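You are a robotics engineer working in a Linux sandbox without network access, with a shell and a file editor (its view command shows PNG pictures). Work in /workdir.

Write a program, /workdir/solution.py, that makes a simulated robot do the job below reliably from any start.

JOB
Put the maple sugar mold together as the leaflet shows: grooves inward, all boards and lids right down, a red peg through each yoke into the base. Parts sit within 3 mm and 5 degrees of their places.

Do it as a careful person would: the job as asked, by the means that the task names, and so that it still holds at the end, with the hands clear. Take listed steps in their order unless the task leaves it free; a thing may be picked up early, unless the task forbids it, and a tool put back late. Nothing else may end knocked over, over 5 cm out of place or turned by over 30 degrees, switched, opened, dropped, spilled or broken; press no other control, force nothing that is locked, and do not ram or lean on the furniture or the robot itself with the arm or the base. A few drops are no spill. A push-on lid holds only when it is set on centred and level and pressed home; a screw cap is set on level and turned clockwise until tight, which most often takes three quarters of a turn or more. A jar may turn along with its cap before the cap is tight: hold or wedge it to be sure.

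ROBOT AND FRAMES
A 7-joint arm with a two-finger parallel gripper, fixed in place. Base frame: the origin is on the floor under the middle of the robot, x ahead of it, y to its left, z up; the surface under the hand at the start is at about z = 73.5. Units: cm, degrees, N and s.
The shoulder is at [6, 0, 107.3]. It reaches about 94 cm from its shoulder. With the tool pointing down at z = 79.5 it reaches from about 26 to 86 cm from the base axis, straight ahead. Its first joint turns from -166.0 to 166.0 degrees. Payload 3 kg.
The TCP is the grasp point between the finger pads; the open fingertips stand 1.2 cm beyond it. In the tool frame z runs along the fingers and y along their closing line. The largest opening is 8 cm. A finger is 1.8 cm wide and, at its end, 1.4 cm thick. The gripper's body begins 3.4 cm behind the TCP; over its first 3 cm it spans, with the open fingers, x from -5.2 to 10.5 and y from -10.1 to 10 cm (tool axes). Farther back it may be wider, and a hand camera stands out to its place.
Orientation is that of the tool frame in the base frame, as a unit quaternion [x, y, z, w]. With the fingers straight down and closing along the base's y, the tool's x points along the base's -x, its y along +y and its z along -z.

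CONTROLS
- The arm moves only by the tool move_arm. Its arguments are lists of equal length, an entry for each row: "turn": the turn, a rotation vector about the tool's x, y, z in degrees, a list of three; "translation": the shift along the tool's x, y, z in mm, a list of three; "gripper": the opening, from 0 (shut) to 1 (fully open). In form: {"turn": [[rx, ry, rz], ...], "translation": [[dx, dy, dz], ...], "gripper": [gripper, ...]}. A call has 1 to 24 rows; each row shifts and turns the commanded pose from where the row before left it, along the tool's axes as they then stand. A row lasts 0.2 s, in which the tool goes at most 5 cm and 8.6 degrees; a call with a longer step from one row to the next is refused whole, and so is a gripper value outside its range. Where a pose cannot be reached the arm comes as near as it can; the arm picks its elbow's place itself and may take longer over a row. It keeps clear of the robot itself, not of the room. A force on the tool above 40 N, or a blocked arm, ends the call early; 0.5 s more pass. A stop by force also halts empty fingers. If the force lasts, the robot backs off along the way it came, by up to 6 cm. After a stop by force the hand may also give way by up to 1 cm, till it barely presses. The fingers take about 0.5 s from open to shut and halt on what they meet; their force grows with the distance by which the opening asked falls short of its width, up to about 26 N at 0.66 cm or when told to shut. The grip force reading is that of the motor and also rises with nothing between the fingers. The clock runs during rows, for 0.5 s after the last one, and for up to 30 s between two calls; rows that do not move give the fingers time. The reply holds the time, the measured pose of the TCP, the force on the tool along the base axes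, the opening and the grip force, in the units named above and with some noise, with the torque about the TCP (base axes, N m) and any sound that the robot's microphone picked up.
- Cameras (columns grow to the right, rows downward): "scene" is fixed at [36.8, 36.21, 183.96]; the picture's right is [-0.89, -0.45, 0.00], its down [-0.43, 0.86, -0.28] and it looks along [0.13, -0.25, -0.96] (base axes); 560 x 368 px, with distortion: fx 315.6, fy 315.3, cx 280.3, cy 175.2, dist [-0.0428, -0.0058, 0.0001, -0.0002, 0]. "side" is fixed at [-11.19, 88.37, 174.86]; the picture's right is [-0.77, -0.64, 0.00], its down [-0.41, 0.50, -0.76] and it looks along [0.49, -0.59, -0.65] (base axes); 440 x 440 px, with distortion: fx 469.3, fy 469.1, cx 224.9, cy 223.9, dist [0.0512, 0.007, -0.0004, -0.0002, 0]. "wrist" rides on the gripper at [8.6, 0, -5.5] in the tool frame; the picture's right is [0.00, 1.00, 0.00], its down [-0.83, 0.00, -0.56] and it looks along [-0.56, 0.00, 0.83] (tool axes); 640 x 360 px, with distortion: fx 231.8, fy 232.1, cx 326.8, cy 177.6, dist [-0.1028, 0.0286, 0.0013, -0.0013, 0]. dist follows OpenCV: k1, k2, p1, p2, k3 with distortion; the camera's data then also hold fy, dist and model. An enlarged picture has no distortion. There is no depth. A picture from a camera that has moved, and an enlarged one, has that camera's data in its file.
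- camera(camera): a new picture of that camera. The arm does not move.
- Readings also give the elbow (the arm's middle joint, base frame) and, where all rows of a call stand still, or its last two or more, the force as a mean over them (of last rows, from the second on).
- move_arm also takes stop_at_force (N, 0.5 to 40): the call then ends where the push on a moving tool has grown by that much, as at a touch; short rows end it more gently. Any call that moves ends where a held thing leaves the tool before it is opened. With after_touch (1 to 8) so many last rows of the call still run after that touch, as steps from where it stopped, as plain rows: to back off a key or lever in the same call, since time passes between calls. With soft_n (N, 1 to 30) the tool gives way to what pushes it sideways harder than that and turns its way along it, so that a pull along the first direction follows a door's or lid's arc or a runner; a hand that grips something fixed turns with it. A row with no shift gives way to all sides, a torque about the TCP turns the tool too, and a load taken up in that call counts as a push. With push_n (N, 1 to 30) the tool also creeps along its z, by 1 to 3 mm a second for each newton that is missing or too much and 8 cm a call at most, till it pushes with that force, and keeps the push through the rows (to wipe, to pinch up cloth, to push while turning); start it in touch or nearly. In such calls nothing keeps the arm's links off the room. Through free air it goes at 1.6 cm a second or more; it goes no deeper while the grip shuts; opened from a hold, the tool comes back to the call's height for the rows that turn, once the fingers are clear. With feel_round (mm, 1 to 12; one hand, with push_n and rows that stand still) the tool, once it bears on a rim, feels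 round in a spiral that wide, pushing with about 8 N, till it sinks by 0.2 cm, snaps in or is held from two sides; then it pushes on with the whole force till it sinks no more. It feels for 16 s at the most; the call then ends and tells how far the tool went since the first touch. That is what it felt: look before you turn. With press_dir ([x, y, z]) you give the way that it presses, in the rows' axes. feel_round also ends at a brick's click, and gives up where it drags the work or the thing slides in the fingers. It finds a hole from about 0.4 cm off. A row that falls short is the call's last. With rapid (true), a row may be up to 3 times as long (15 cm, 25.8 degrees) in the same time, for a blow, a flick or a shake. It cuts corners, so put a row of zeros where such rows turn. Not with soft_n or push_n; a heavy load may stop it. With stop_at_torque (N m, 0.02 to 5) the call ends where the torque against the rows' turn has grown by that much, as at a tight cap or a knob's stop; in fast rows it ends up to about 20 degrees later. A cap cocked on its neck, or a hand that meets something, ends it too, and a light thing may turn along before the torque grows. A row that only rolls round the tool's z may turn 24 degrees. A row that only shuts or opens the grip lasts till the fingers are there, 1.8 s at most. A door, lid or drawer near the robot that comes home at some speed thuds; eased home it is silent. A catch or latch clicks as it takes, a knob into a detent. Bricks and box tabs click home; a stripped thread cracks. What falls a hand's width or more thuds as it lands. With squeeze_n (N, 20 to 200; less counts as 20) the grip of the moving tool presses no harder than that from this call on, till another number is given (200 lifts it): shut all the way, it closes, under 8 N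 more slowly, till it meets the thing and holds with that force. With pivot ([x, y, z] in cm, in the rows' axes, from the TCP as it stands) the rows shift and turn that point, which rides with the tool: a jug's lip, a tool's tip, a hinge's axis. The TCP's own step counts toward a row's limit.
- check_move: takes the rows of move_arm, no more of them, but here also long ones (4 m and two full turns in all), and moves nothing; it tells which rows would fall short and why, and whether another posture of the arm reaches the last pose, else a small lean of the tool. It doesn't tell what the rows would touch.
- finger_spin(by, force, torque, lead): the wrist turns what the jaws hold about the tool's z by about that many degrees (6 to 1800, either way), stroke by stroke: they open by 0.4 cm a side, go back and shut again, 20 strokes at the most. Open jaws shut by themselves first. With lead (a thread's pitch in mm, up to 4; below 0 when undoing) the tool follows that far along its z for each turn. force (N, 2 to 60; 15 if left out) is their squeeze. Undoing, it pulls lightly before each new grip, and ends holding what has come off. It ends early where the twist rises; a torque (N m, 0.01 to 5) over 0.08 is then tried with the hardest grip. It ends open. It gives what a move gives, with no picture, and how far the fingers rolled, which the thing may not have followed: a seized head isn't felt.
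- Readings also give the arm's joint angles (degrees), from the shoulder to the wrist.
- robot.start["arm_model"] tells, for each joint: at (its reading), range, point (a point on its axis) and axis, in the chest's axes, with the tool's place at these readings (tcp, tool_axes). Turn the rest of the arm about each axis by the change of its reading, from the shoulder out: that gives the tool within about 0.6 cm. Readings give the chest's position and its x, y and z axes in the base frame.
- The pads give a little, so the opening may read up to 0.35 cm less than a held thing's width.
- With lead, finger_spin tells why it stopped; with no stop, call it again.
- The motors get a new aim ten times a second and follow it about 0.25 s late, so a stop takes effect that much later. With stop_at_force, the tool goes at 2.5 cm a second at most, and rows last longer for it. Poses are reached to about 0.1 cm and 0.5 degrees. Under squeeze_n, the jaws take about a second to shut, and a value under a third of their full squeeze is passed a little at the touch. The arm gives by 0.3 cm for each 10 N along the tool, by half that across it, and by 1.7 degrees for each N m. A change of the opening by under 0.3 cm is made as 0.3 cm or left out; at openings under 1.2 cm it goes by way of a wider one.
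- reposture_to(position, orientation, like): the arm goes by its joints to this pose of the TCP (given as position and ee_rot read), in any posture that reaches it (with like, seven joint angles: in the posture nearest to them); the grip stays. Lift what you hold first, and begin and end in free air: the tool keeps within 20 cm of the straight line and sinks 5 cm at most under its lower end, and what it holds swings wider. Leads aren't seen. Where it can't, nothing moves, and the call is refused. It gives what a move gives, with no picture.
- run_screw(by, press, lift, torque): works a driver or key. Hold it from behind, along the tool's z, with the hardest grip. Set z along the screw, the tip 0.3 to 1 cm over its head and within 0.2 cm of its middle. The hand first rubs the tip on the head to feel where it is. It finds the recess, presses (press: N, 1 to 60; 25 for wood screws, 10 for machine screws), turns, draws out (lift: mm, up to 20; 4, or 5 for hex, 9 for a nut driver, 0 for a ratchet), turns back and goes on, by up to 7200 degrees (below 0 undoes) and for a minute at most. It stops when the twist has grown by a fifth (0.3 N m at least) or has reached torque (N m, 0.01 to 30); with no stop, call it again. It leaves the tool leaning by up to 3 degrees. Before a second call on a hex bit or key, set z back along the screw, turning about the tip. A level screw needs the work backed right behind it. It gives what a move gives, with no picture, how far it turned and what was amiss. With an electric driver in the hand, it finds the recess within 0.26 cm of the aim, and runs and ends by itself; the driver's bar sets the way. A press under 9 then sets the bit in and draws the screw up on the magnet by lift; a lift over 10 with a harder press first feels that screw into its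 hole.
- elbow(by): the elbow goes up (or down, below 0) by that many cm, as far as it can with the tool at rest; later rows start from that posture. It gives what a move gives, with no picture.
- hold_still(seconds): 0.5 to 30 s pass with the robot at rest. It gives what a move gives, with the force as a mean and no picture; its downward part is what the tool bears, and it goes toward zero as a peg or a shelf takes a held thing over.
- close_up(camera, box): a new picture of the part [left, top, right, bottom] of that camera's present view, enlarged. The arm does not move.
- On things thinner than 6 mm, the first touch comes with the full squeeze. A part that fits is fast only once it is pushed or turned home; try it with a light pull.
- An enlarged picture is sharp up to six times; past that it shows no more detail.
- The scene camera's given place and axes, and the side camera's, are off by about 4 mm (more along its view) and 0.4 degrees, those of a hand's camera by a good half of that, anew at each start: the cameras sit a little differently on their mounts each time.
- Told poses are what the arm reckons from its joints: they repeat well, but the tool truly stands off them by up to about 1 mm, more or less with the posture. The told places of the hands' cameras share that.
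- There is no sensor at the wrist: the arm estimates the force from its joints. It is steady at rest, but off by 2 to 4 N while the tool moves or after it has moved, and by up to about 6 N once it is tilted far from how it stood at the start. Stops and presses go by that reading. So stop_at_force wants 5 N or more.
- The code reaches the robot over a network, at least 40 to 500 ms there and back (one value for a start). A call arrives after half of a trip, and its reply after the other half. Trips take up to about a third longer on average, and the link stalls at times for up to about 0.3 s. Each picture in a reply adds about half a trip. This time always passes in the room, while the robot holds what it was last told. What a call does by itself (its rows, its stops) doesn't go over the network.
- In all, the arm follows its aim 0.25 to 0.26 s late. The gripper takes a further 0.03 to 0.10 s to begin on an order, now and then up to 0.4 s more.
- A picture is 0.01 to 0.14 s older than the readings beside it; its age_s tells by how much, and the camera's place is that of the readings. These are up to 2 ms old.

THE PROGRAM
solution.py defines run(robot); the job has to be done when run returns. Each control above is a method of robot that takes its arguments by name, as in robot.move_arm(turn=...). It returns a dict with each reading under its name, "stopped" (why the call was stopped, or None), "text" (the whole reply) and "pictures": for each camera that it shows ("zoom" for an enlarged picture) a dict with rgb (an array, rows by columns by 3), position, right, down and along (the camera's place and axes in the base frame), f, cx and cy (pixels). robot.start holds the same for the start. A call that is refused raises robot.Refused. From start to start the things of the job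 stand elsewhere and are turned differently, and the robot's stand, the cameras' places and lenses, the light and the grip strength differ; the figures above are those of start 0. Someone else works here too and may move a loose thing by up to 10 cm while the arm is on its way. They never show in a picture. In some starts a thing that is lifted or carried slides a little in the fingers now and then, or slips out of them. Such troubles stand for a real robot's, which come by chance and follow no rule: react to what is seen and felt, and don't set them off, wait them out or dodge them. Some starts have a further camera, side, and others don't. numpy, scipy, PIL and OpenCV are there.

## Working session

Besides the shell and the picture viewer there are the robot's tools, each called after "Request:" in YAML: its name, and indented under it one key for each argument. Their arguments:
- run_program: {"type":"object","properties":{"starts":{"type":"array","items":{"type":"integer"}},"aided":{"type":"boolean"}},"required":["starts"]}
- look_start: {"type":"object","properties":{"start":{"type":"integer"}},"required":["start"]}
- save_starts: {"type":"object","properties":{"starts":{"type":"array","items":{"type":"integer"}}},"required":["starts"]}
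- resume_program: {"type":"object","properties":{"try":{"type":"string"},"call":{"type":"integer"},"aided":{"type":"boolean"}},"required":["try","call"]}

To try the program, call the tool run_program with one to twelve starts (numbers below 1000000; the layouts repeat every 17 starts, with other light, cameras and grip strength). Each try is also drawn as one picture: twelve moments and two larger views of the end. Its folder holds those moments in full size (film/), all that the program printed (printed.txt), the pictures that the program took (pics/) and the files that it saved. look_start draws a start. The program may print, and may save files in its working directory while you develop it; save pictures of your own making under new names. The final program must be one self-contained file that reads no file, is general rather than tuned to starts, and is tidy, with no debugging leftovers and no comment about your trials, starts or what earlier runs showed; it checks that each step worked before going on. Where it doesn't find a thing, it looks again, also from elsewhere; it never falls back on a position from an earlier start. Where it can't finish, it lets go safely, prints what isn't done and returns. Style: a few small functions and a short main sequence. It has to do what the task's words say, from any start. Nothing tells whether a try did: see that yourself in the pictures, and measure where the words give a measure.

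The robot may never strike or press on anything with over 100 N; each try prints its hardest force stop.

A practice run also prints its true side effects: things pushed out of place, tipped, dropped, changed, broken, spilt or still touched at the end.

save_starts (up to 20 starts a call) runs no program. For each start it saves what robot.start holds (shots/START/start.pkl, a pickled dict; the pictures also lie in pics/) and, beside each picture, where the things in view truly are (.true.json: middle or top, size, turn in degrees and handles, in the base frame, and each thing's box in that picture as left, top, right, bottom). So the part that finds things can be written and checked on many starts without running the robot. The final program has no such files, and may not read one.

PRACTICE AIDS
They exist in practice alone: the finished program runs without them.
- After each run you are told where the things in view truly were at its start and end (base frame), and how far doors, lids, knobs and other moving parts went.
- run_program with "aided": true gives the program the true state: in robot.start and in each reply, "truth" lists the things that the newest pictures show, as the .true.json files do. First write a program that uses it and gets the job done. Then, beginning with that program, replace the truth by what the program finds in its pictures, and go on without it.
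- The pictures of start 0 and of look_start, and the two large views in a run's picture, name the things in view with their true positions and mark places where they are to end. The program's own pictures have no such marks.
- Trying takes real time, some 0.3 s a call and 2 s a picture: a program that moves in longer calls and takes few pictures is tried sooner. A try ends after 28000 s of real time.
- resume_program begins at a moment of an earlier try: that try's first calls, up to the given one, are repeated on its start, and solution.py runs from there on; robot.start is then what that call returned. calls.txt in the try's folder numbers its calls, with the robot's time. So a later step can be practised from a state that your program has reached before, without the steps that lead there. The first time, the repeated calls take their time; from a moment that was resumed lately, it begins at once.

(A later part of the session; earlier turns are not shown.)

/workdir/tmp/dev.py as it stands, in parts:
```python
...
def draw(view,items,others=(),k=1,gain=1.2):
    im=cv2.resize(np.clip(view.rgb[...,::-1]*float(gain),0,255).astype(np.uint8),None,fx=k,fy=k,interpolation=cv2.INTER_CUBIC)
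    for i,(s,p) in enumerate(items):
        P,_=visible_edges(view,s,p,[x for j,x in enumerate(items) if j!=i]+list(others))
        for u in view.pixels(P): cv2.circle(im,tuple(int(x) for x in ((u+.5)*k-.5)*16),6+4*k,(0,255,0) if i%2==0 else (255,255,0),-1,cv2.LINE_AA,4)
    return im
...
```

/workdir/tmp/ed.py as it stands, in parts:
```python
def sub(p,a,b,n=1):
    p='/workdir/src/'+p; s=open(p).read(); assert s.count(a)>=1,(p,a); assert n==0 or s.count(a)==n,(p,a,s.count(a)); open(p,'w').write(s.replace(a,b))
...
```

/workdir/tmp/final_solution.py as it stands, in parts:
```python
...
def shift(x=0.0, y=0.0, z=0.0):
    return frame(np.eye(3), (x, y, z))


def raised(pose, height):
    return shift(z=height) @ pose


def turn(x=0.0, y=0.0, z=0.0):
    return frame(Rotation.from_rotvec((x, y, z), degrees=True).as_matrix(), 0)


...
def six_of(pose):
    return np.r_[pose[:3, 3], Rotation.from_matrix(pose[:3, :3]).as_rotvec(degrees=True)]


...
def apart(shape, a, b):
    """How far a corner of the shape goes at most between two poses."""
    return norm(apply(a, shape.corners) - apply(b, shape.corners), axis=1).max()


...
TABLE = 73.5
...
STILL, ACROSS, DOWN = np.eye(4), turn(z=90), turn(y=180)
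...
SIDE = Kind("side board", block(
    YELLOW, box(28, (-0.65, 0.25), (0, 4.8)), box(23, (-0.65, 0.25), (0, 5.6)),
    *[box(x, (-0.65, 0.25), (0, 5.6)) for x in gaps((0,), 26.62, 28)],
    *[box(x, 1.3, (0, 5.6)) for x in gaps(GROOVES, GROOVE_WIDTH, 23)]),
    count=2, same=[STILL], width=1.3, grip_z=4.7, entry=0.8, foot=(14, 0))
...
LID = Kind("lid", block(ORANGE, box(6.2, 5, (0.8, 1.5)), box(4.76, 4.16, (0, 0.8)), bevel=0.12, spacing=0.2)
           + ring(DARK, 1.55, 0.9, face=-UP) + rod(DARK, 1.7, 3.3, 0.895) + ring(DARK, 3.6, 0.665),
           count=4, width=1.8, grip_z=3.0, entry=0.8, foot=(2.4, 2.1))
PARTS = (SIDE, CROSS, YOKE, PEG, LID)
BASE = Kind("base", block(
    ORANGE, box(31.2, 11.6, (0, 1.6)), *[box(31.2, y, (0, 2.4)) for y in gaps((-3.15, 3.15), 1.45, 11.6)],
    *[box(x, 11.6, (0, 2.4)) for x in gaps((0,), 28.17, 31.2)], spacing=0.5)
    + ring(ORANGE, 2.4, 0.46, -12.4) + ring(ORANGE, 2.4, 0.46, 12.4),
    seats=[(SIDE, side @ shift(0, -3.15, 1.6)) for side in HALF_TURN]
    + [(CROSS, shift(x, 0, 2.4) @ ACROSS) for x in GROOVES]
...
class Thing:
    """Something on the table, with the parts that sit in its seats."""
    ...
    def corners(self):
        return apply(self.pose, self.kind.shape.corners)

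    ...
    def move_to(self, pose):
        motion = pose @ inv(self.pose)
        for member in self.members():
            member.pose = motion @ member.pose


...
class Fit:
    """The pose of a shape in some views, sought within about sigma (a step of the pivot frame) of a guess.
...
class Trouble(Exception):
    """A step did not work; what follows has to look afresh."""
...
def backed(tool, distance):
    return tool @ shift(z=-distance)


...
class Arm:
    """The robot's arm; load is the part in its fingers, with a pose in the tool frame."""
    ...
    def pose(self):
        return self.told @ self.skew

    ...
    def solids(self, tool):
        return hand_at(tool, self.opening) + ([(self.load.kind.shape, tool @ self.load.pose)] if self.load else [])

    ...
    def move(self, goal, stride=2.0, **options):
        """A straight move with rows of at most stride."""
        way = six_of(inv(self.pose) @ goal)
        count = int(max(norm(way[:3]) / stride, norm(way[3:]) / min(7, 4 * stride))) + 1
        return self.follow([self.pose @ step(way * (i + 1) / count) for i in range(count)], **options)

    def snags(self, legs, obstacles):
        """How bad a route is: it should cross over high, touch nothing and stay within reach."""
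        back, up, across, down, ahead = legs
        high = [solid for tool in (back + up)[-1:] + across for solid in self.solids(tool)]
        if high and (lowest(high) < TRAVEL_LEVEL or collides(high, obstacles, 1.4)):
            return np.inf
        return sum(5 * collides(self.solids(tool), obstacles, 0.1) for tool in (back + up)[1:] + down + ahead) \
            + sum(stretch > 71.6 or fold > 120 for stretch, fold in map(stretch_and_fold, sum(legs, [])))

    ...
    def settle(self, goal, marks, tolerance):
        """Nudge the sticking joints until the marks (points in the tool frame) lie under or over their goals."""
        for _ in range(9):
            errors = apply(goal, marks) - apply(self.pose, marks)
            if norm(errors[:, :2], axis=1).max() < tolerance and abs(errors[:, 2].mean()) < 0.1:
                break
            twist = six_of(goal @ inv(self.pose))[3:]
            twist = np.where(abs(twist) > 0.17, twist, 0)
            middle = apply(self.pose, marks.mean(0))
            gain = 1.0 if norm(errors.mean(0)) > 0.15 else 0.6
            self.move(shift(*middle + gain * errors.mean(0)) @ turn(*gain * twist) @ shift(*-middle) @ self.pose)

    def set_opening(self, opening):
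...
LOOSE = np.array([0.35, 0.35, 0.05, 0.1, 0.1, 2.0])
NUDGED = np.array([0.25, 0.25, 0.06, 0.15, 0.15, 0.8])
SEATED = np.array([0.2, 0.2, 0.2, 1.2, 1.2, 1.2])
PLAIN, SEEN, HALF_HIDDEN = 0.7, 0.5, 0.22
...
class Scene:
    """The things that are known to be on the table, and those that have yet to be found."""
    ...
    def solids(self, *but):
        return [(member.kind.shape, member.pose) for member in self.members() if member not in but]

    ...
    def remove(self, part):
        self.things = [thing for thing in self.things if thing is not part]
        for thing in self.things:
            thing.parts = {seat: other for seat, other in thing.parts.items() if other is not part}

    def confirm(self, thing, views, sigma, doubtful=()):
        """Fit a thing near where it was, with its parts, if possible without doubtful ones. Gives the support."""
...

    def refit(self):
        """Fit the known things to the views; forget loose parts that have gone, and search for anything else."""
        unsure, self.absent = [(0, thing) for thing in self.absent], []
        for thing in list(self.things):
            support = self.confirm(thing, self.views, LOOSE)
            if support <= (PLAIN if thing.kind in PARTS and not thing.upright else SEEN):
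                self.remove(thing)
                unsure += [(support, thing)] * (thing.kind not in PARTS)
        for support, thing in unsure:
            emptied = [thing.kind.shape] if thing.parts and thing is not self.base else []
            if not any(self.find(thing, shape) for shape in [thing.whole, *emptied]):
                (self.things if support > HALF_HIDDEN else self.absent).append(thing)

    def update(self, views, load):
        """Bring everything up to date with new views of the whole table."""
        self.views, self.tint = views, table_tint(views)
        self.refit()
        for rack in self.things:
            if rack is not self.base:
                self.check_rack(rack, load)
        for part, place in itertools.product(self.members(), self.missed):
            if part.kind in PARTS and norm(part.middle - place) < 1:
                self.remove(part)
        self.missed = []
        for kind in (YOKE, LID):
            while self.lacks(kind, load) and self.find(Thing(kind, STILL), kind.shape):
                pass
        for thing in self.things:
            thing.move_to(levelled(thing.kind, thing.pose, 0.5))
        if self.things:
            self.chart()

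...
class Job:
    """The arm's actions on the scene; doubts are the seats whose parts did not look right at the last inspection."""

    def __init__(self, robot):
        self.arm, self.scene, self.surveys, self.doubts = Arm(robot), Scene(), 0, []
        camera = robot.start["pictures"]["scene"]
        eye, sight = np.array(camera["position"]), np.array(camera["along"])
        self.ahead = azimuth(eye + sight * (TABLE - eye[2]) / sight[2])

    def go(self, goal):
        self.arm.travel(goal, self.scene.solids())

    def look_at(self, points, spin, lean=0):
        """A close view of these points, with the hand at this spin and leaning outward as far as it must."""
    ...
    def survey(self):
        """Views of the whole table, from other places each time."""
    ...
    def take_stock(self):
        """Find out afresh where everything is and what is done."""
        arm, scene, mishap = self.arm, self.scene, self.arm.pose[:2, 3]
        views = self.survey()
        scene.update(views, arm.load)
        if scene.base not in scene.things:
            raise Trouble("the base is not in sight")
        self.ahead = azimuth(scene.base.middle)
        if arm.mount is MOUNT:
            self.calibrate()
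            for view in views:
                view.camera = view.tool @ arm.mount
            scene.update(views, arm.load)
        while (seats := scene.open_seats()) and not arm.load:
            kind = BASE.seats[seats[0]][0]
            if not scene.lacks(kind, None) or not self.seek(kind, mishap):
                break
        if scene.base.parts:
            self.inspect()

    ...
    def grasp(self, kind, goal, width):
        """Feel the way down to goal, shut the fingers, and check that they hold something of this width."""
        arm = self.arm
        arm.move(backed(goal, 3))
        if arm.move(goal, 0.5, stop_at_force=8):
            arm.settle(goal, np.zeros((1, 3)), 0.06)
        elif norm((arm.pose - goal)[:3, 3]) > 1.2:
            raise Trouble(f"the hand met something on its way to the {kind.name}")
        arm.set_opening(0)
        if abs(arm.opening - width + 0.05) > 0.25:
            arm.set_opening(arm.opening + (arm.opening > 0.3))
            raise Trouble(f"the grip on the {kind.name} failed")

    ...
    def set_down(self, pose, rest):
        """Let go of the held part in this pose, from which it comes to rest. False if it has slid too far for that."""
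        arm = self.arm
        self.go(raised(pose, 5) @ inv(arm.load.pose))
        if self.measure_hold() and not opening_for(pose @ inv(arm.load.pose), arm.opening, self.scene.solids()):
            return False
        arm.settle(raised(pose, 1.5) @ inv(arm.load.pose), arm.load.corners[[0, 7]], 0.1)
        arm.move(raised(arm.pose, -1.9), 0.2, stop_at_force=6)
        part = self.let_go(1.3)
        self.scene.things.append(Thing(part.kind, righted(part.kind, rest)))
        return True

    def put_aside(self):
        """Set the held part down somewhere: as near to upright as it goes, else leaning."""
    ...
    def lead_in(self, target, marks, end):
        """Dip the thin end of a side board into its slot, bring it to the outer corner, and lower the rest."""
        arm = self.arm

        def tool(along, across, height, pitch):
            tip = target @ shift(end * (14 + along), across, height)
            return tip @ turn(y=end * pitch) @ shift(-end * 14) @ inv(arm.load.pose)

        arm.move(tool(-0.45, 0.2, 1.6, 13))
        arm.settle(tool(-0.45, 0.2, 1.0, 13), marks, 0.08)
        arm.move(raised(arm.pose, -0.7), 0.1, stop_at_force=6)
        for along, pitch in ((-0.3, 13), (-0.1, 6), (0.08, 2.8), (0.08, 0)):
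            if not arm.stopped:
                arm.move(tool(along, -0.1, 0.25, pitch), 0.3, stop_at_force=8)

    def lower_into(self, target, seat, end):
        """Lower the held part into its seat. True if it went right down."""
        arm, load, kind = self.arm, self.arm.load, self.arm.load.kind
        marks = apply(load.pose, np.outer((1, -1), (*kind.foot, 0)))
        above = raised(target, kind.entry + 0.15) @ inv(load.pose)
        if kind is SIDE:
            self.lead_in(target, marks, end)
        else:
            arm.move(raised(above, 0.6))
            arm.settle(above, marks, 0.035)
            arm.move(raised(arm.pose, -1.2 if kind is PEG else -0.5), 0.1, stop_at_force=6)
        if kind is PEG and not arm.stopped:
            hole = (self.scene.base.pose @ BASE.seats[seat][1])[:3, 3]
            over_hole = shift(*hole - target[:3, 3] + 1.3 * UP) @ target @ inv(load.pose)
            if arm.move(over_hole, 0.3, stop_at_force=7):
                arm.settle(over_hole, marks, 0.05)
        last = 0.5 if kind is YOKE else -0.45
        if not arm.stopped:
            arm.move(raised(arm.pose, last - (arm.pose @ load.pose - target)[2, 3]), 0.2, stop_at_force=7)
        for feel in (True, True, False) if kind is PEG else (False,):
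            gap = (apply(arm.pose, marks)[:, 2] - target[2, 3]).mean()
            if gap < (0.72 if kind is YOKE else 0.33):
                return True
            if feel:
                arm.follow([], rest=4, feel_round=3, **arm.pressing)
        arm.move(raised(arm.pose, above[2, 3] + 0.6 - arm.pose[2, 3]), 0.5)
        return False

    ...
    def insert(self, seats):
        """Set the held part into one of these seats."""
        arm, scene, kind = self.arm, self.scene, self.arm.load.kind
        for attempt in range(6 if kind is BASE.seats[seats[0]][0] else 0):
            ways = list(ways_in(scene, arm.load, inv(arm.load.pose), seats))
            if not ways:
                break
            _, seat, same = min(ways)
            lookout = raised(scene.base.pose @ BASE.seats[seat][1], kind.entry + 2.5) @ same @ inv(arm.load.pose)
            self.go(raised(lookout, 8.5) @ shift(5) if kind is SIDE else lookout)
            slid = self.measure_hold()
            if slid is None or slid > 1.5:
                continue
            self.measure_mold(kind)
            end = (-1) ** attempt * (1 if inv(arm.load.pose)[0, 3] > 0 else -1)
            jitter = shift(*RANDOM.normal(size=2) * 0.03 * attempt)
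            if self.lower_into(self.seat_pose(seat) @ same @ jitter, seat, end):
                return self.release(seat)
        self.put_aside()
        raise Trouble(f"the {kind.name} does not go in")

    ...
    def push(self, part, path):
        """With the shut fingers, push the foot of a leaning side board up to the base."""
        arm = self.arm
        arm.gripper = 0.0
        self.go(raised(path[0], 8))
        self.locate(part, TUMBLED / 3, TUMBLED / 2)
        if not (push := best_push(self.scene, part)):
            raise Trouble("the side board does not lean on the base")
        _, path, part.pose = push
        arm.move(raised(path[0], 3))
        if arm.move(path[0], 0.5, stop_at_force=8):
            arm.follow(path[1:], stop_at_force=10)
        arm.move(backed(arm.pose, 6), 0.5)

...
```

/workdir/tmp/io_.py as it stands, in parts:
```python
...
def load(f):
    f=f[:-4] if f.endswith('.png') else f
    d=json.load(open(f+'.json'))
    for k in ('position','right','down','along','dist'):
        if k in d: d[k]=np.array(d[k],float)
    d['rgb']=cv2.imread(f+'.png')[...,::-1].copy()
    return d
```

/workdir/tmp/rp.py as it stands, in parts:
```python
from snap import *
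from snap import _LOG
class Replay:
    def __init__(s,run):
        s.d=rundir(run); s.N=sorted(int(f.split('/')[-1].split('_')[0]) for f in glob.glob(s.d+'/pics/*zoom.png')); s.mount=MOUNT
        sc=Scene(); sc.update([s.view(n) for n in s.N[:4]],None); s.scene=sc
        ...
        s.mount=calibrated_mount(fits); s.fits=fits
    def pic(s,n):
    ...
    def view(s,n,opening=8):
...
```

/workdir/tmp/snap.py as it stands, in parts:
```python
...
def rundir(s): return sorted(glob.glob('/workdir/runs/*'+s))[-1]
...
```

View /workdir/tmp/a.png

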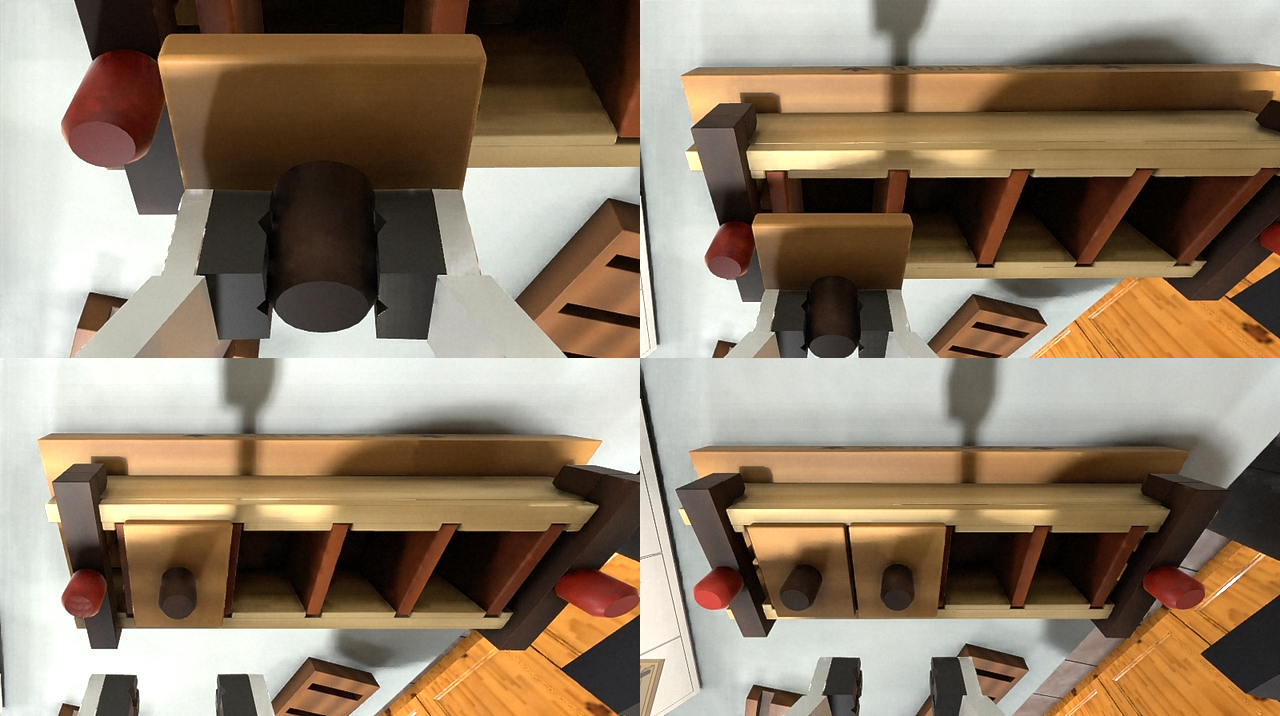

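```bash
cd /workdir/tmp; cat > t67.py <<'E'
from rp import *
from rp import _LOG
R=Replay.__new__(Replay); R.d=rundir('041_start312'); R.mount=pickle.load(open('m312.pkl','rb'))
base=Thing(BASE,shift(61.9,10.9,TABLE)@turn(z=15.4),range(11))
sc=Scene(); sc.base=base; sc.things=[base]
V=[R.view(n) for n in (440,444)]; print(sc.confirm(base,V,LOOSE),six_of(base.pose)); P0=base.pose.copy()
ims=[]
for n,seats in ((465,(14,)),(486,(14,13)),(507,(14,13,11)),(537,(14,13,11,12))):
    v=R.view(n,2.8); base.move_to(P0); print(n,six_of(v.tool@DOWN),sc.confirm(base,[v],NUDGED),six_of(base.pose))
    for s in seats:
        nominal=base.pose@BASE.seats[s][1]
        for sig in (SEATED,SEATED*(1.5,1.5,1.5,4,4,2)):
            f=Fit([v],LID.shape,nominal,sig,sc.solids(),nominal@shift(*LID.shape.middle))
            print('   ',s,f.support.round(2),f.count,f.moved,round(apart(LID.shape,f.pose,nominal),2))
    ims.append(draw(v,[(LID.shape,base.pose@BASE.seats[s][1]) for s in seats],gain=2))
cv2.imwrite('a.png',np.vstack([np.hstack(ims[:2]),np.hstack(ims[2:])]))
for n in (447,455,457,468,476,478,489,496,498,510,518,520):
    print(n,six_of(R.view(n).tool@DOWN))
R.d=rundir('043_start312')
for n in (444,454,456,468,471,479,481,497):
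    print(n,six_of(R.view(n).tool@DOWN))
E
python3 t67.py
```

```text
0.8644082386212006 [61.87 10.89 73.51  0.1   0.01 15.7 ]
465 [ 69.35  13.01  88.93   0.39  -0.34 105.78] 0.6084970574271116 [61.82 10.89 73.51  0.16  0.06 15.64]
    14 0.95 202 [-0.06 -0.05  0.12 -0.16 -1.12 -0.09] 0.21
    14 0.95 202 [-0.05 -0.05  0.12 -0.19 -1.23 -0.1 ] 0.21
486 [ 64.38  11.56  88.82   0.28  -0.24 105.73] 0.606496396454775 [61.84 10.89 73.54  0.14  0.01 15.63]
    14 0.76 236 [-0.07 -0.01  0.13 -0.13 -0.31 -0.4 ] 0.17
    14 0.75 236 [-0.06 -0.02  0.12 -0.35 -0.39 -0.55] 0.18
    13 0.97 202 [-0.09 -0.01  0.12 -0.19 -0.98  0.03] 0.2
    13 0.97 202 [-0.09 -0.    0.12 -0.23 -1.11  0.02] 0.21
507 [54.26  8.75 88.83  0.55 -0.39 15.63] 0.5436551725596817 [61.88 10.91 73.49  0.06  0.19 15.54]
    14 0.58 207 [-0.43 -0.35  0.49  0.    2.89 -0.34] 0.88
    14 0.59 212 [-0.34 -0.2   0.46 -0.26  9.34 -0.32] 1.11
    13 0.9 149 [-0.32 -0.13  0.46 -0.98  4.16  3.59] 0.91
    13 0.92 157 [-0.37 -0.19  0.47 -2.9   8.36  1.27] 1.18
    11 0.94 206 [ 0.09  0.1   0.04 -0.95  0.43 -0.02] 0.18
    11 0.94 205 [ 0.09  0.1   0.04 -1.18  0.55 -0.07] 0.18
537 [ 59.39  10.18  88.84   0.08   0.15 105.34] 0.38605299868022486 [61.87 10.89 73.51  0.1   0.01 15.7 ]
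    14 0.5 238 [-0.19 -0.09  0.5  -1.62  2.2  -0.11] 0.74
    14 0.67 237 [-0.29 -0.07  0.47 -0.57  9.08  0.23] 1.08
    13 0.8 236 [-0.28 -0.15  0.59 -0.04  2.12  0.9 ] 0.81
    13 0.85 236 [-0.36 -0.11  0.73  0.02  3.24  0.86] 1.02
    11 0.7 236 [0.11 0.07 0.07 0.33 0.39 0.1 ] 0.16
    11 0.7 236 [0.11 0.07 0.07 0.41 0.42 0.15] 0.16
    12 0.95 202 [-0.08 -0.09  0.14 -0.13 -1.47 -0.2 ] 0.26
    12 0.95 202 [-0.08 -0.09  0.14 -0.15 -1.66 -0.21] 0.27
447 [ 63.04 -10.67  83.5   -0.08   0.16  22.22]
455 [ 69.51  12.98  86.28   0.42  -0.34 105.3 ]
457 [ 69.51  12.97  86.29   0.42  -0.33 105.3 ]
468 [ 81.89 -10.51  83.51   0.03  -0.14  22.93]
476 [ 64.42  11.66  86.03   0.18  -0.1  105.4 ]
478 [ 64.42  11.66  86.03   0.18  -0.1  105.4 ]
489 [ 79.49 -20.79  83.7   -0.28   0.05  64.51]
496 [54.37  8.69 86.18  0.09 -0.18 16.11]
498 [54.37  8.69 86.18  0.09 -0.18 16.11]
510 [ 67.03 -22.63  83.59  -0.3    0.25  -6.57]
518 [ 59.31  10.24  85.98   0.11   0.18 105.34]
520 [ 59.31  10.24  85.98   0.11   0.19 105.33]
444 [ 62.99 -10.63  83.48  -0.     0.1   22.16]
454 [ 69.37  13.1   86.22  -0.58  -0.04 106.3 ]
456 [ 69.37  13.1   86.22  -0.58  -0.04 106.29]
468 [ 69.42  13.07  88.8    0.11   0.12 105.75]
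471 [ 81.84 -10.54  83.5    0.05   0.03  22.51]
479 [ 64.31  11.59  86.1   -0.21   0.11 105.93]
481 [ 64.31  11.59  86.1   -0.21   0.11 105.93]
497 [ 64.42  11.56  88.81   0.25  -0.04 105.91]
```

View /workdir/tmp/a.png

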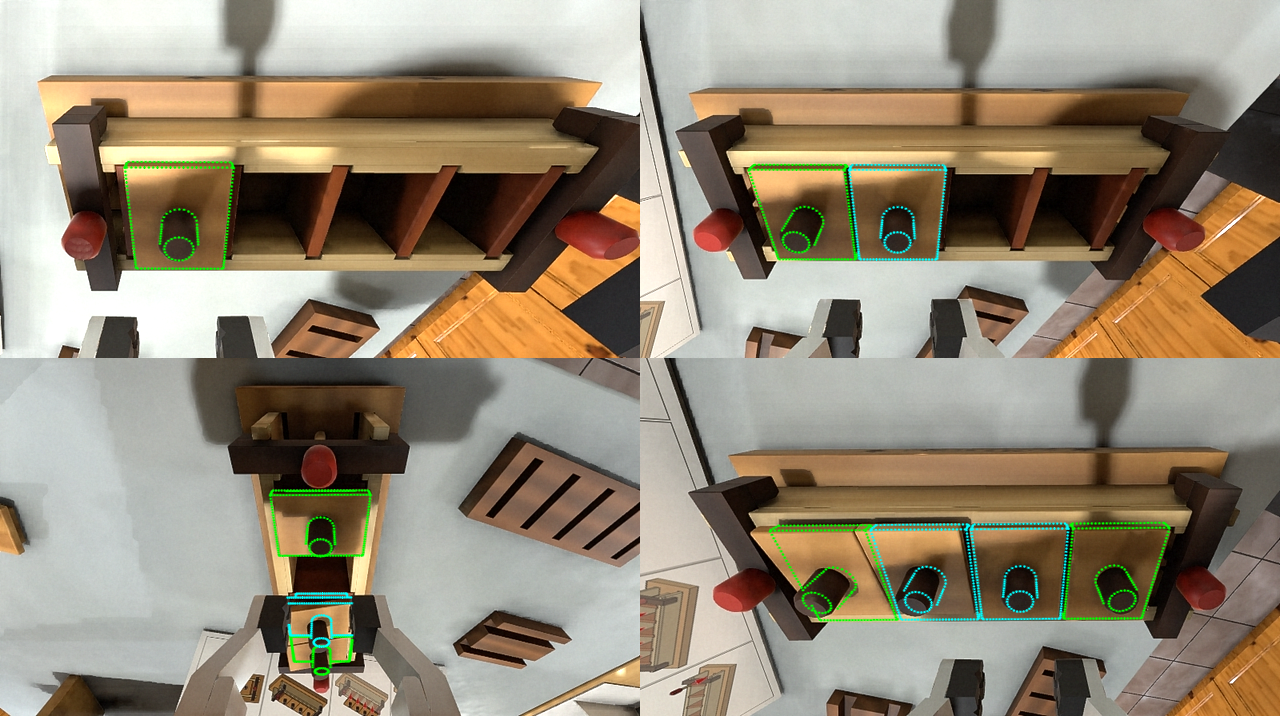

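```bash
cd /workdir/tmp; cat > t68.py <<'E'
from rp import *
from rp import _LOG
R=Replay.__new__(Replay); R.d=rundir('041_start312'); R.mount=pickle.load(open('m312.pkl','rb'))
base=Thing(BASE,shift(61.87,10.89,TABLE)@turn(z=15.65),range(11))
ims=[]
for n in (489,496,498,507):
    v=R.view(n,1.8)
    ims.append(draw(v,[(LID.shape,base.pose@BASE.seats[s][1]) for s in (14,13)],gain=2))
cv2.imwrite('a.png',np.vstack([np.hstack(ims[:2]),np.hstack(ims[2:])]))
E
python3 t68.py; ls ../runs/041_start312/film; sed -n 458,490p ../runs/041_start312/calls.txt | tr '\n' ';'; cat ../runs/041_start312/printed.txt
```

```text
00_0s.png
01_76s.png
02_127s.png
03_233s.png
04_361s.png
05_557s.png
06_812s.png
07_1003s.png
08_1239s.png
09_1611s.png
10_1987s.png
11_2351s.png
458 774.9 s hold_still;459 775.1 s close_up;460 779.6 s move_arm;461 780.7 s hold_still;462 780.9 s close_up;463 782.2 s move_arm;464 784.0 s move_arm;465 785.5 s move_arm;466 787.1 s move_arm;467 792.6 s move_arm;468 793.7 s move_arm;469 794.8 s hold_still;470 794.9 s close_up;471 796.1 s hold_still;472 796.3 s close_up;473 797.8 s move_arm;474 798.6 s move_arm;475 799.4 s move_arm;476 800.3 s move_arm;477 801.1 s move_arm;478 802.0 s move_arm;479 802.8 s move_arm;480 803.6 s move_arm;481 804.5 s move_arm;482 805.4 s move_arm;483 807.0 s move_arm;484 808.7 s move_arm;485 810.1 s move_arm;486 812.2 s move_arm;487 813.4 s hold_still;488 813.6 s close_up;489 816.0 s move_arm;490 821.4 s move_arm;Looking again, because the base is not where it was.
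Looking again, because the arm was stopped on its way.
Looking again, because the base is not where it was.
Looking again, because the arm was stopped on its way.
Looking again, because the arm was stopped on its way.
Looking again, because the arm was stopped on its way.
Looking again, because the arm was stopped on its way.
Looking again, because the base is not where it was.
Looking again, because the arm was stopped on its way.
Looking again, because the base is not where it was.
Looking again, because the base is not where it was.
Looking again, because the arm was stopped on its way.
Looking again, because the base is not where it was.
Looking again, because the base is not where it was.
Looking again, because the arm was stopped on its way.
Looking again, because the arm was stopped on its way.
Looking again, because the lid does not go in.
The mold is put together.
```

View /workdir/tmp/a.png

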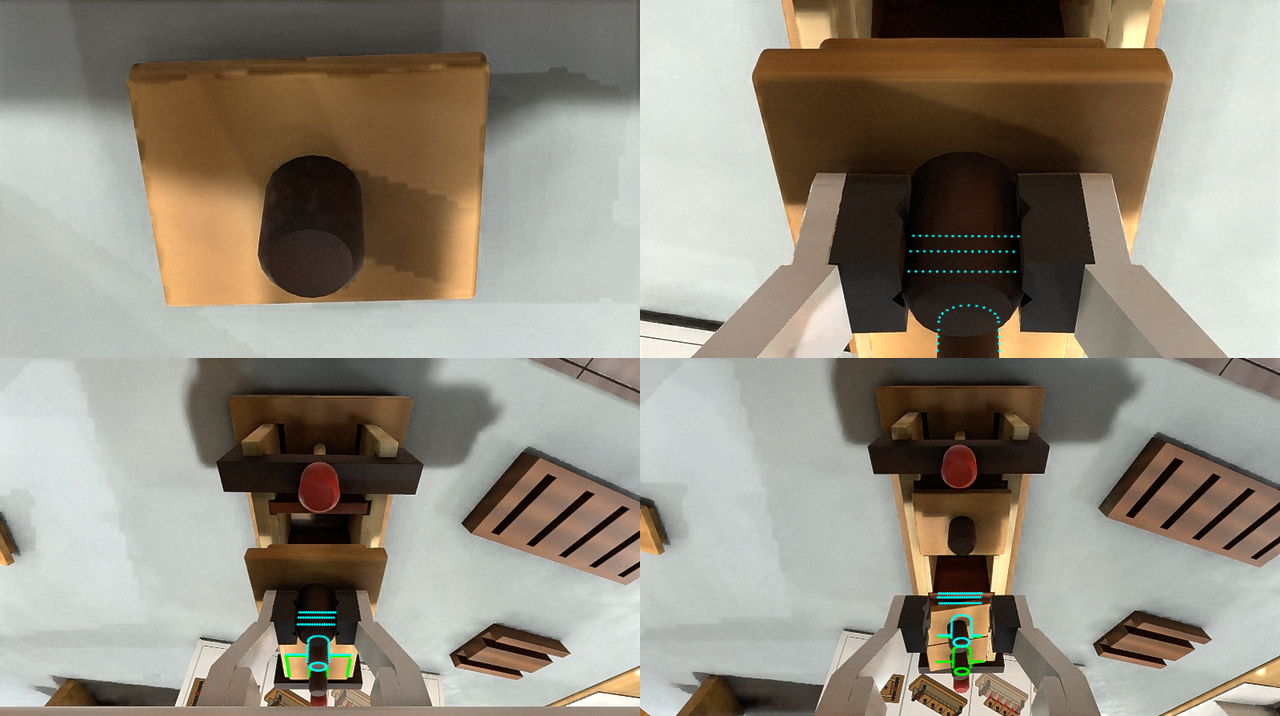

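```bash
cd /workdir; printf 'def run(robot):\n    print({k: v for k, v in robot.start.items() if k in ("position", "stopped", "wrist_force", "grip_width", "text")})\n' > solution.py
```

```text
(no output)
```

Request:
resume_program:
  try: "041_start312"
  call: 451

```text
start 312: the program ran to its end; ended at 765 s after 0 calls; force stops 0; side effects: mould lid4 is still touched; picture: runs/044_start312/film.png
truly, at the start (base frame, cm): sugar mold base middle [62.1, 11.0, 74.7], turned 16.0 degrees; grooved side board middle [74.9, 43.9, 76.9], turned -95.0 degrees; grooved side board middle [69.5, 44.4, 76.9], turned 85.0 degrees; cross board middle [51.0, 42.1, 76.5], turned -94.0 degrees; cross board middle [50.7, 38.0, 76.5], turned -94.0 degrees; cross board middle [50.4, 33.8, 76.5], turned -94.0 degrees; cross board middle [50.2, 29.6, 76.5], turned -94.0 degrees; cross board middle [49.9, 25.4, 76.5], turned -94.0 degrees; dark yoke middle [49.2, -11.2, 75.1], turned 102.0 degrees; red peg middle [62.5, -33.2, 78.4], turned -72.0 degrees; dark yoke middle [53.2, -19.7, 75.1], turned -95.0 degrees; red peg middle [67.2, -31.6, 78.4], turned -72.0 degrees; press lid middle [63.1, -10.7, 75.3], turned -69.0 degrees; press lid middle [67.1, -22.6, 75.3], turned -97.0 degrees; press lid middle [81.9, -10.7, 75.3], turned -68.0 degrees; press lid middle [79.7, -20.9, 75.3], turned -114.0 degrees
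truly, at the end (base frame, cm): sugar mold base middle [61.9, 10.9, 74.7], turned 15.0 degrees; grooved side board middle [62.6, 7.8, 77.9], turned -165.0 degrees; grooved side board middle [61.0, 14.0, 77.9], turned 16.0 degrees; cross board middle [56.8, 9.5, 78.3], turned -165.0 degrees; cross board middle [51.8, 8.1, 78.3], turned 15.0 degrees; cross board middle [61.9, 10.8, 78.3], turned 15.0 degrees; cross board middle [66.8, 12.2, 78.3], turned 15.0 degrees; cross board middle [71.9, 13.6, 78.3], turned 15.0 degrees; dark yoke middle [49.9, 7.6, 79.7], turned -165.0 degrees; red peg middle [49.9, 7.6, 79.1], turned -74.0 degrees; dark yoke middle [73.7, 14.2, 79.7], turned 15.0 degrees; red peg middle [73.7, 14.2, 79.1], turned -43.0 degrees; press lid middle [69.4, 12.9, 81.7], turned 15.0 degrees; press lid middle [67.1, -22.6, 75.3], turned -97.0 degrees; press lid middle [64.3, 11.5, 81.7], turned 15.0 degrees; press lid middle [54.4, 8.7, 85.1], turned -164.0 degrees
{'stopped': None, 'text': '0.95 times; it has an f, cx and cy of its own', 'position': [54.37, 8.68, 86.21], 'wrist_force': [-0.9, 0.6, -0.3], 'grip_width': 1.7}
```

Request:
resume_program:
  try: "041_start312"
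  call: 455

```text
start 312: the program ran to its end; ended at 770 s after 0 calls; force stops 0; side effects: mould lid4 is still touched; picture: runs/045_start312/film.png
truly, at the start (base frame, cm): sugar mold base middle [62.1, 11.0, 74.7], turned 16.0 degrees; grooved side board middle [74.9, 43.9, 76.9], turned -95.0 degrees; grooved side board middle [69.5, 44.4, 76.9], turned 85.0 degrees; cross board middle [51.0, 42.1, 76.5], turned -94.0 degrees; cross board middle [50.7, 38.0, 76.5], turned -94.0 degrees; cross board middle [50.4, 33.8, 76.5], turned -94.0 degrees; cross board middle [50.2, 29.6, 76.5], turned -94.0 degrees; cross board middle [49.9, 25.4, 76.5], turned -94.0 degrees; dark yoke middle [49.2, -11.2, 75.1], turned 102.0 degrees; red peg middle [62.5, -33.2, 78.4], turned -72.0 degrees; dark yoke middle [53.2, -19.7, 75.1], turned -95.0 degrees; red peg middle [67.2, -31.6, 78.4], turned -72.0 degrees; press lid middle [63.1, -10.7, 75.3], turned -69.0 degrees; press lid middle [67.1, -22.6, 75.3], turned -97.0 degrees; press lid middle [81.9, -10.7, 75.3], turned -68.0 degrees; press lid middle [79.7, -20.9, 75.3], turned -114.0 degrees
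truly, at the end (base frame, cm): sugar mold base middle [61.9, 10.9, 74.7], turned 15.0 degrees; grooved side board middle [62.6, 7.8, 77.9], turned -165.0 degrees; grooved side board middle [61.0, 14.0, 77.9], turned 16.0 degrees; cross board middle [56.8, 9.5, 78.3], turned -165.0 degrees; cross board middle [51.8, 8.1, 78.3], turned 15.0 degrees; cross board middle [61.9, 10.8, 78.3], turned 15.0 degrees; dark yoke middle [49.9, 7.6, 79.7], turned -165.0 degrees; red peg middle [49.9, 7.6, 79.1], turned -74.0 degrees; dark yoke middle [73.7, 14.2, 79.7], turned 15.0 degrees; red peg middle [73.7, 14.2, 79.1], turned -43.0 degrees; press lid middle [69.4, 12.9, 81.7], turned 15.0 degrees; press lid middle [67.1, -22.6, 75.3], turned -97.0 degrees; press lid middle [64.3, 11.5, 81.7], turned 15.0 degrees; press lid middle [54.3, 8.8, 81.7], turned -165.0 degrees; cross board block middle [50.5, 33.8, 74.4], turned -94.0 degrees; leaflet middle [91.8, 18.6, 86.8], turned -91.0 degrees
{'stopped': "stopped in row 5: the force on the tool changed by as much as was asked; the commanded pose now lies on the row's line, as far along as the tool got", 'text': "clock: 770.2\nposition: [54.36, 8.75, 82.86]\nee_rot: [-0.136, 0.991, 0.005, 0.004]\nwrist_force: [-1.1, 2.0, 1.0]\nwrist_torque: [-0.34, -0.13, 0.06]\ngrip_width: 1.7\nfinger_force: 41.0\njoint angles: [-18.1, 18.9, 25.8, 138.7, -18.2, 24.9, 7.4]\nelbow: [23.5, -1.99, 134.81]\njoints allow a turn about the tool's z of: [170.0, -250.0]\nchest position: [-0.01, -0.01, 107.32]\nchest axes: [[1.0, 0.0, 0.0], [0.0, 1.0, 0.0], [0.0, 0.0, 1.0]]\nstopped in row 5: the force on the tool changed by as much as was asked; the commanded pose now lies on the row's line, as far along as the tool got", 'position': [54.36, 8.75, 82.86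], 'wrist_force': [-1.1, 2.0, 1.0], 'grip_width': 1.7}
```

```bash
cd /workdir; cp tmp/final_solution.py solution.py
```

```text
(no output)
```

```bash
cd /workdir; printf 'def run(robot):\n    print({k: v for k, v in robot.start.items() if k in ("position", "stopped", "wrist_force", "grip_width", "text")})\n' > solution.py
```

```text
(no output)
```

Request:
resume_program:
  try: "041_start312"
  call: 456

```text
start 312: the program ran to its end; ended at 772 s after 0 calls; force stops 0; side effects: none; picture: runs/046_start312/film.png
truly, at the start (base frame, cm): sugar mold base middle [62.1, 11.0, 74.7], turned 16.0 degrees; grooved side board middle [74.9, 43.9, 76.9], turned -95.0 degrees; grooved side board middle [69.5, 44.4, 76.9], turned 85.0 degrees; cross board middle [51.0, 42.1, 76.5], turned -94.0 degrees; cross board middle [50.7, 38.0, 76.5], turned -94.0 degrees; cross board middle [50.4, 33.8, 76.5], turned -94.0 degrees; cross board middle [50.2, 29.6, 76.5], turned -94.0 degrees; cross board middle [49.9, 25.4, 76.5], turned -94.0 degrees; dark yoke middle [49.2, -11.2, 75.1], turned 102.0 degrees; red peg middle [62.5, -33.2, 78.4], turned -72.0 degrees; dark yoke middle [53.2, -19.7, 75.1], turned -95.0 degrees; red peg middle [67.2, -31.6, 78.4], turned -72.0 degrees; press lid middle [63.1, -10.7, 75.3], turned -69.0 degrees; press lid middle [67.1, -22.6, 75.3], turned -97.0 degrees; press lid middle [81.9, -10.7, 75.3], turned -68.0 degrees; press lid middle [79.7, -20.9, 75.3], turned -114.0 degrees
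truly, at the end (base frame, cm): sugar mold base middle [61.9, 10.9, 74.7], turned 15.0 degrees; grooved side board middle [62.6, 7.8, 77.9], turned -165.0 degrees; grooved side board middle [61.0, 13.9, 77.9], turned 15.0 degrees; cross board middle [56.8, 9.5, 78.3], turned -165.0 degrees; cross board middle [51.8, 8.1, 78.3], turned 15.0 degrees; cross board middle [61.8, 10.9, 78.3], turned 16.0 degrees; dark yoke middle [49.9, 7.6, 79.7], turned -165.0 degrees; red peg middle [49.9, 7.6, 79.1], turned -61.0 degrees; dark yoke middle [73.7, 14.1, 79.7], turned 15.0 degrees; red peg middle [73.8, 14.1, 79.1], turned -40.0 degrees; press lid middle [69.4, 12.6, 82.2], turned 16.0 degrees; press lid middle [67.1, -22.6, 75.3], turned -97.0 degrees; press lid middle [64.5, 11.2, 82.2], turned 15.0 degrees; press lid middle [54.2, 8.9, 81.7], turned -165.0 degrees; cross board block middle [50.5, 33.8, 74.4], turned -94.0 degrees; leaflet middle [91.8, 18.6, 86.8], turned -91.0 degrees
{'stopped': None, 'text': "clock: 771.7\nposition: [54.36, 8.75, 82.86]\nee_rot: [-0.136, 0.991, 0.005, 0.004]\nwrist_force: [-0.7, 2.2, 0.0]\nmean force: [-0.68, 2.19, 0.08]\nwrist_torque: [-0.32, -0.11, 0.15]\ngrip_width: 2.7\nfinger_force: 0.0\njoint angles: [-18.2, 18.9, 25.8, 138.7, -18.2, 24.9, 7.4]\nelbow: [23.51, -2.02, 134.81]\njoints allow a turn about the tool's z of: [170.0, -250.0]\nchest position: [-0.01, -0.01, 107.32]\nchest axes: [[1.0, 0.0, 0.0], [0.0, 1.0, 0.0], [0.0, 0.0, 1.0]]", 'position': [54.36, 8.75, 82.86], 'wrist_force': [-0.7, 2.2, 0.0], 'grip_width': 2.7}
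```

Request:
resume_program:
  try: "041_start312"
  call: 457

```text
start 312: the program ran to its end; ended at 774 s after 0 calls; force stops 0; side effects: none; picture: runs/047_start312/film.png
truly, at the start (base frame, cm): sugar mold base middle [62.1, 11.0, 74.7], turned 16.0 degrees; grooved side board middle [74.9, 43.9, 76.9], turned -95.0 degrees; grooved side board middle [69.5, 44.4, 76.9], turned 85.0 degrees; cross board middle [51.0, 42.1, 76.5], turned -94.0 degrees; cross board middle [50.7, 38.0, 76.5], turned -94.0 degrees; cross board middle [50.4, 33.8, 76.5], turned -94.0 degrees; cross board middle [50.2, 29.6, 76.5], turned -94.0 degrees; cross board middle [49.9, 25.4, 76.5], turned -94.0 degrees; dark yoke middle [49.2, -11.2, 75.1], turned 102.0 degrees; red peg middle [62.5, -33.2, 78.4], turned -72.0 degrees; dark yoke middle [53.2, -19.7, 75.1], turned -95.0 degrees; red peg middle [67.2, -31.6, 78.4], turned -72.0 degrees; press lid middle [63.1, -10.7, 75.3], turned -69.0 degrees; press lid middle [67.1, -22.6, 75.3], turned -97.0 degrees; press lid middle [81.9, -10.7, 75.3], turned -68.0 degrees; press lid middle [79.7, -20.9, 75.3], turned -114.0 degrees
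truly, at the end (base frame, cm): sugar mold base middle [61.9, 10.9, 74.7], turned 15.0 degrees; grooved side board middle [62.6, 7.8, 77.9], turned -165.0 degrees; grooved side board middle [61.0, 13.9, 77.9], turned 15.0 degrees; cross board middle [51.8, 8.1, 78.3], turned 15.0 degrees; cross board middle [61.8, 10.9, 78.3], turned 16.0 degrees; dark yoke middle [49.9, 7.6, 79.7], turned -165.0 degrees; red peg middle [49.9, 7.6, 79.1], turned -61.0 degrees; dark yoke middle [73.7, 14.1, 79.7], turned 15.0 degrees; red peg middle [73.8, 14.1, 79.1], turned -40.0 degrees; press lid middle [69.4, 12.6, 82.2], turned 16.0 degrees; press lid middle [67.1, -22.6, 75.3], turned -97.0 degrees; press lid middle [64.5, 11.2, 82.2], turned 15.0 degrees; press lid middle [54.2, 8.9, 81.7], turned -165.0 degrees; cross board block middle [50.5, 33.8, 74.4], turned -94.0 degrees; leaflet middle [91.8, 18.6, 86.8], turned -91.0 degrees; side board rest middle [72.1, 44.1, 74.5], turned -95.0 degrees
{'stopped': None, 'text': "clock: 773.7\nposition: [54.27, 8.74, 88.86]\nee_rot: [-0.136, 0.991, 0.005, 0.004]\nwrist_force: [-1.5, 1.0, 1.5]\nwrist_torque: [-0.03, -0.16, -0.08]\ngrip_width: 2.7\nfinger_force: 0.0\njoint angles: [-21.8, 9.3, 31.2, 139.6, -7.9, 32.3, 0.2]\nelbow: [18.8, -0.49, 137.31]\njoints allow a turn about the tool's z of: [120.0, -240.0]\nchest position: [-0.01, -0.01, 107.32]\nchest axes: [[1.0, 0.0, 0.0], [0.0, 1.0, 0.0], [0.0, 0.0, 1.0]]", 'position': [54.27, 8.74, 88.86], 'wrist_force': [-1.5, 1.0, 1.5], 'grip_width': 2.7}
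```

```bash
cd /workdir; cp tmp/final_solution.py solution.py
```

```text
(no output)
```

```bash
cd /workdir/tmp; cat ed.py main_final.py; cat > e70.py <<'E'
from ed import *
sub('p6', '''    def snags(self, legs, obstacles):''', '''    def approach(self, goal):
        """A slow straight move among the things, which ends at a touch."""
        if not self.move(goal, 0.5, stop_at_force=12):
            raise Trouble("something is in the way")

    def snags(self, legs, obstacles):''')
sub('p6', '''            self.move(shift(*middle + gain * errors.mean(0)) @ turn(*gain * twist) @ shift(*-middle) @ self.pose)
''', '''            nudge = shift(*middle + gain * errors.mean(0)) @ turn(*gain * twist) @ shift(*-middle)
            if not self.move(nudge @ self.pose, stop_at_force=12):
                break
''')
sub('p7', '''    def refit(self):
        """Fit the known things to the views; forget loose parts that have gone, and search for anything else."""
''', '''    def refit(self, load):
        """Fit the known things to the views and search for those that have gone.

        Loose parts that are not seen are forgotten, unless a load may be hiding them.
        """
''')
sub('p7', '''            if support <= (PLAIN if thing.kind in PARTS and not thing.upright else SEEN):
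                self.remove(thing)
                unsure += [(support, thing)] * (thing.kind not in PARTS)
''', '''            if thing.kind not in PARTS and support <= SEEN:
                self.remove(thing)
                unsure.append((support, thing))
            elif thing.kind in PARTS and support <= (SEEN if thing.upright else PLAIN) and not load:
                self.remove(thing)
''')
sub('p7', 'self.refit()', 'self.refit(load)')
sub('p8', '''    """The arm's actions on the scene; doubts are the seats whose parts did not look right at the last inspection."""

    def __init__(self, robot):
        self.arm, self.scene, self.surveys, self.doubts = Arm(robot), Scene(), 0, []
''', '''    """The arm's actions on the scene.

    doubts: the seats whose parts did not look right at the last inspection; carried: the load at the last survey.
    """

    def __init__(self, robot):
        self.arm, self.scene, self.surveys, self.doubts, self.carried = Arm(robot), Scene(), 0, [], None
''')
sub('p8', '''        """Find out afresh where everything is and what is done."""
''', '''        """Find out afresh where everything is and what is done; a part that keeps giving trouble is put aside."""
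''')
sub('p8', '''            scene.update(views, arm.load)
        while (seats''', '''            scene.update(views, arm.load)
        if arm.load and arm.load is self.carried:
            self.put_aside()
            return self.take_stock()
        self.carried = arm.load
        while (seats''') if False else None
sub('p8', '''            scene.update(views, arm.load)
        while (seats''', '''            scene.update(views, arm.load)
        if arm.load and arm.load is self.carried:
            self.put_aside()
            raise Trouble("a part had to be put aside")
        self.carried = arm.load
        while (seats''')
sub('p8', '''        arm.move(backed(goal, 3))
''', '''        arm.approach(backed(goal, 3))
''')
sub('p8', '''        arm.settle(raised(pose, 1.5) @ inv(arm.load.pose), arm.load.corners[[0, 7]], 0.1)
''', '''        above = raised(pose, 1.5) @ inv(arm.load.pose)
        arm.approach(above)
        arm.settle(above, arm.load.corners[[0, 7]], 0.1)
''')
sub('p8', 'arm.move(tool(-0.45, 0.2, 1.6, 13))', 'arm.approach(tool(-0.45, 0.2, 1.6, 13))')
sub('p8', 'arm.move(raised(above, 0.6))', 'arm.approach(raised(above, 0.6))')
sub('p8', '''            self.go(raised(lookout, 8.5) @ shift(5) if kind is SIDE else lookout)
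''', '''            self.go(raised(lookout, 8.5) @ shift(5) if kind is SIDE else raised(lookout, 1.5))
''')
sub('p8', 'arm.move(raised(path[0], 3))', 'arm.approach(raised(path[0], 3))')
E
cp -r ../src src_047; python3 e70.py; diff -r src_047 ../src | head -120
```

```text
def sub(p,a,b,n=1):
    p='/workdir/src/'+p; s=open(p).read(); assert s.count(a)>=1,(p,a); assert n==0 or s.count(a)==n,(p,a,s.count(a)); open(p,'w').write(s.replace(a,b))
def between(p,a,b,new):
    p='/workdir/src/'+p; s=open(p).read(); i=s.index(a); j=s.index(b,i+1) if b else len(s); open(p,'w').write(s[:i]+new+s[j:])

def run(robot):
    job = Job(robot)
    for _ in range(PATIENCE):
        try:
            job.back_off()
            job.take_stock()
            if not job.scene.open_seats():
                break
            job.do_step(job.scene.open_seats())
        except (Trouble, robot.Refused) as trouble:
            print(f"Looking again, because {trouble}.")
    with contextlib.suppress(Trouble, robot.Refused):
        job.leave()
    job.report()Traceback (most recent call last):
  File "/workdir/tmp/e70.py", line 2, in <module>
    sub('p6', '''    def snags(self, legs, obstacles):''', '''    def approach(self, goal):
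    ~~~^^^^^^^^^^^^^^^^^^^^^^^^^^^^^^^^^^^^^^^^^^^^^^^^^^^^^^^^^^^^^^^^^^^^^^^^^^^^^^^^^^^^
            """A slow straight move among the things, which ends at a touch."""
            ^^^^^^^^^^^^^^^^^^^^^^^^^^^^^^^^^^^^^^^^^^^^^^^^^^^^^^^^^^^^^^^^^^^
    ...<2 lines>...
    
    
        def snags(self, legs, obstacles):''')
        ^^^^^^^^^^^^^^^^^^^^^^^^^^^^^^^^^^^^^
  File "/workdir/tmp/ed.py", line 2, in sub
    p='/workdir/src/'+p; s=open(p).read(); assert s.count(a)>=1,(p,a); assert n==0 or s.count(a)==n,(p,a,s.count(a)); open(p,'w').write(s.replace(a,b))
                           ~~~~^^^
FileNotFoundError: [Errno 2] No such file or directory: '/workdir/src/p6'
```

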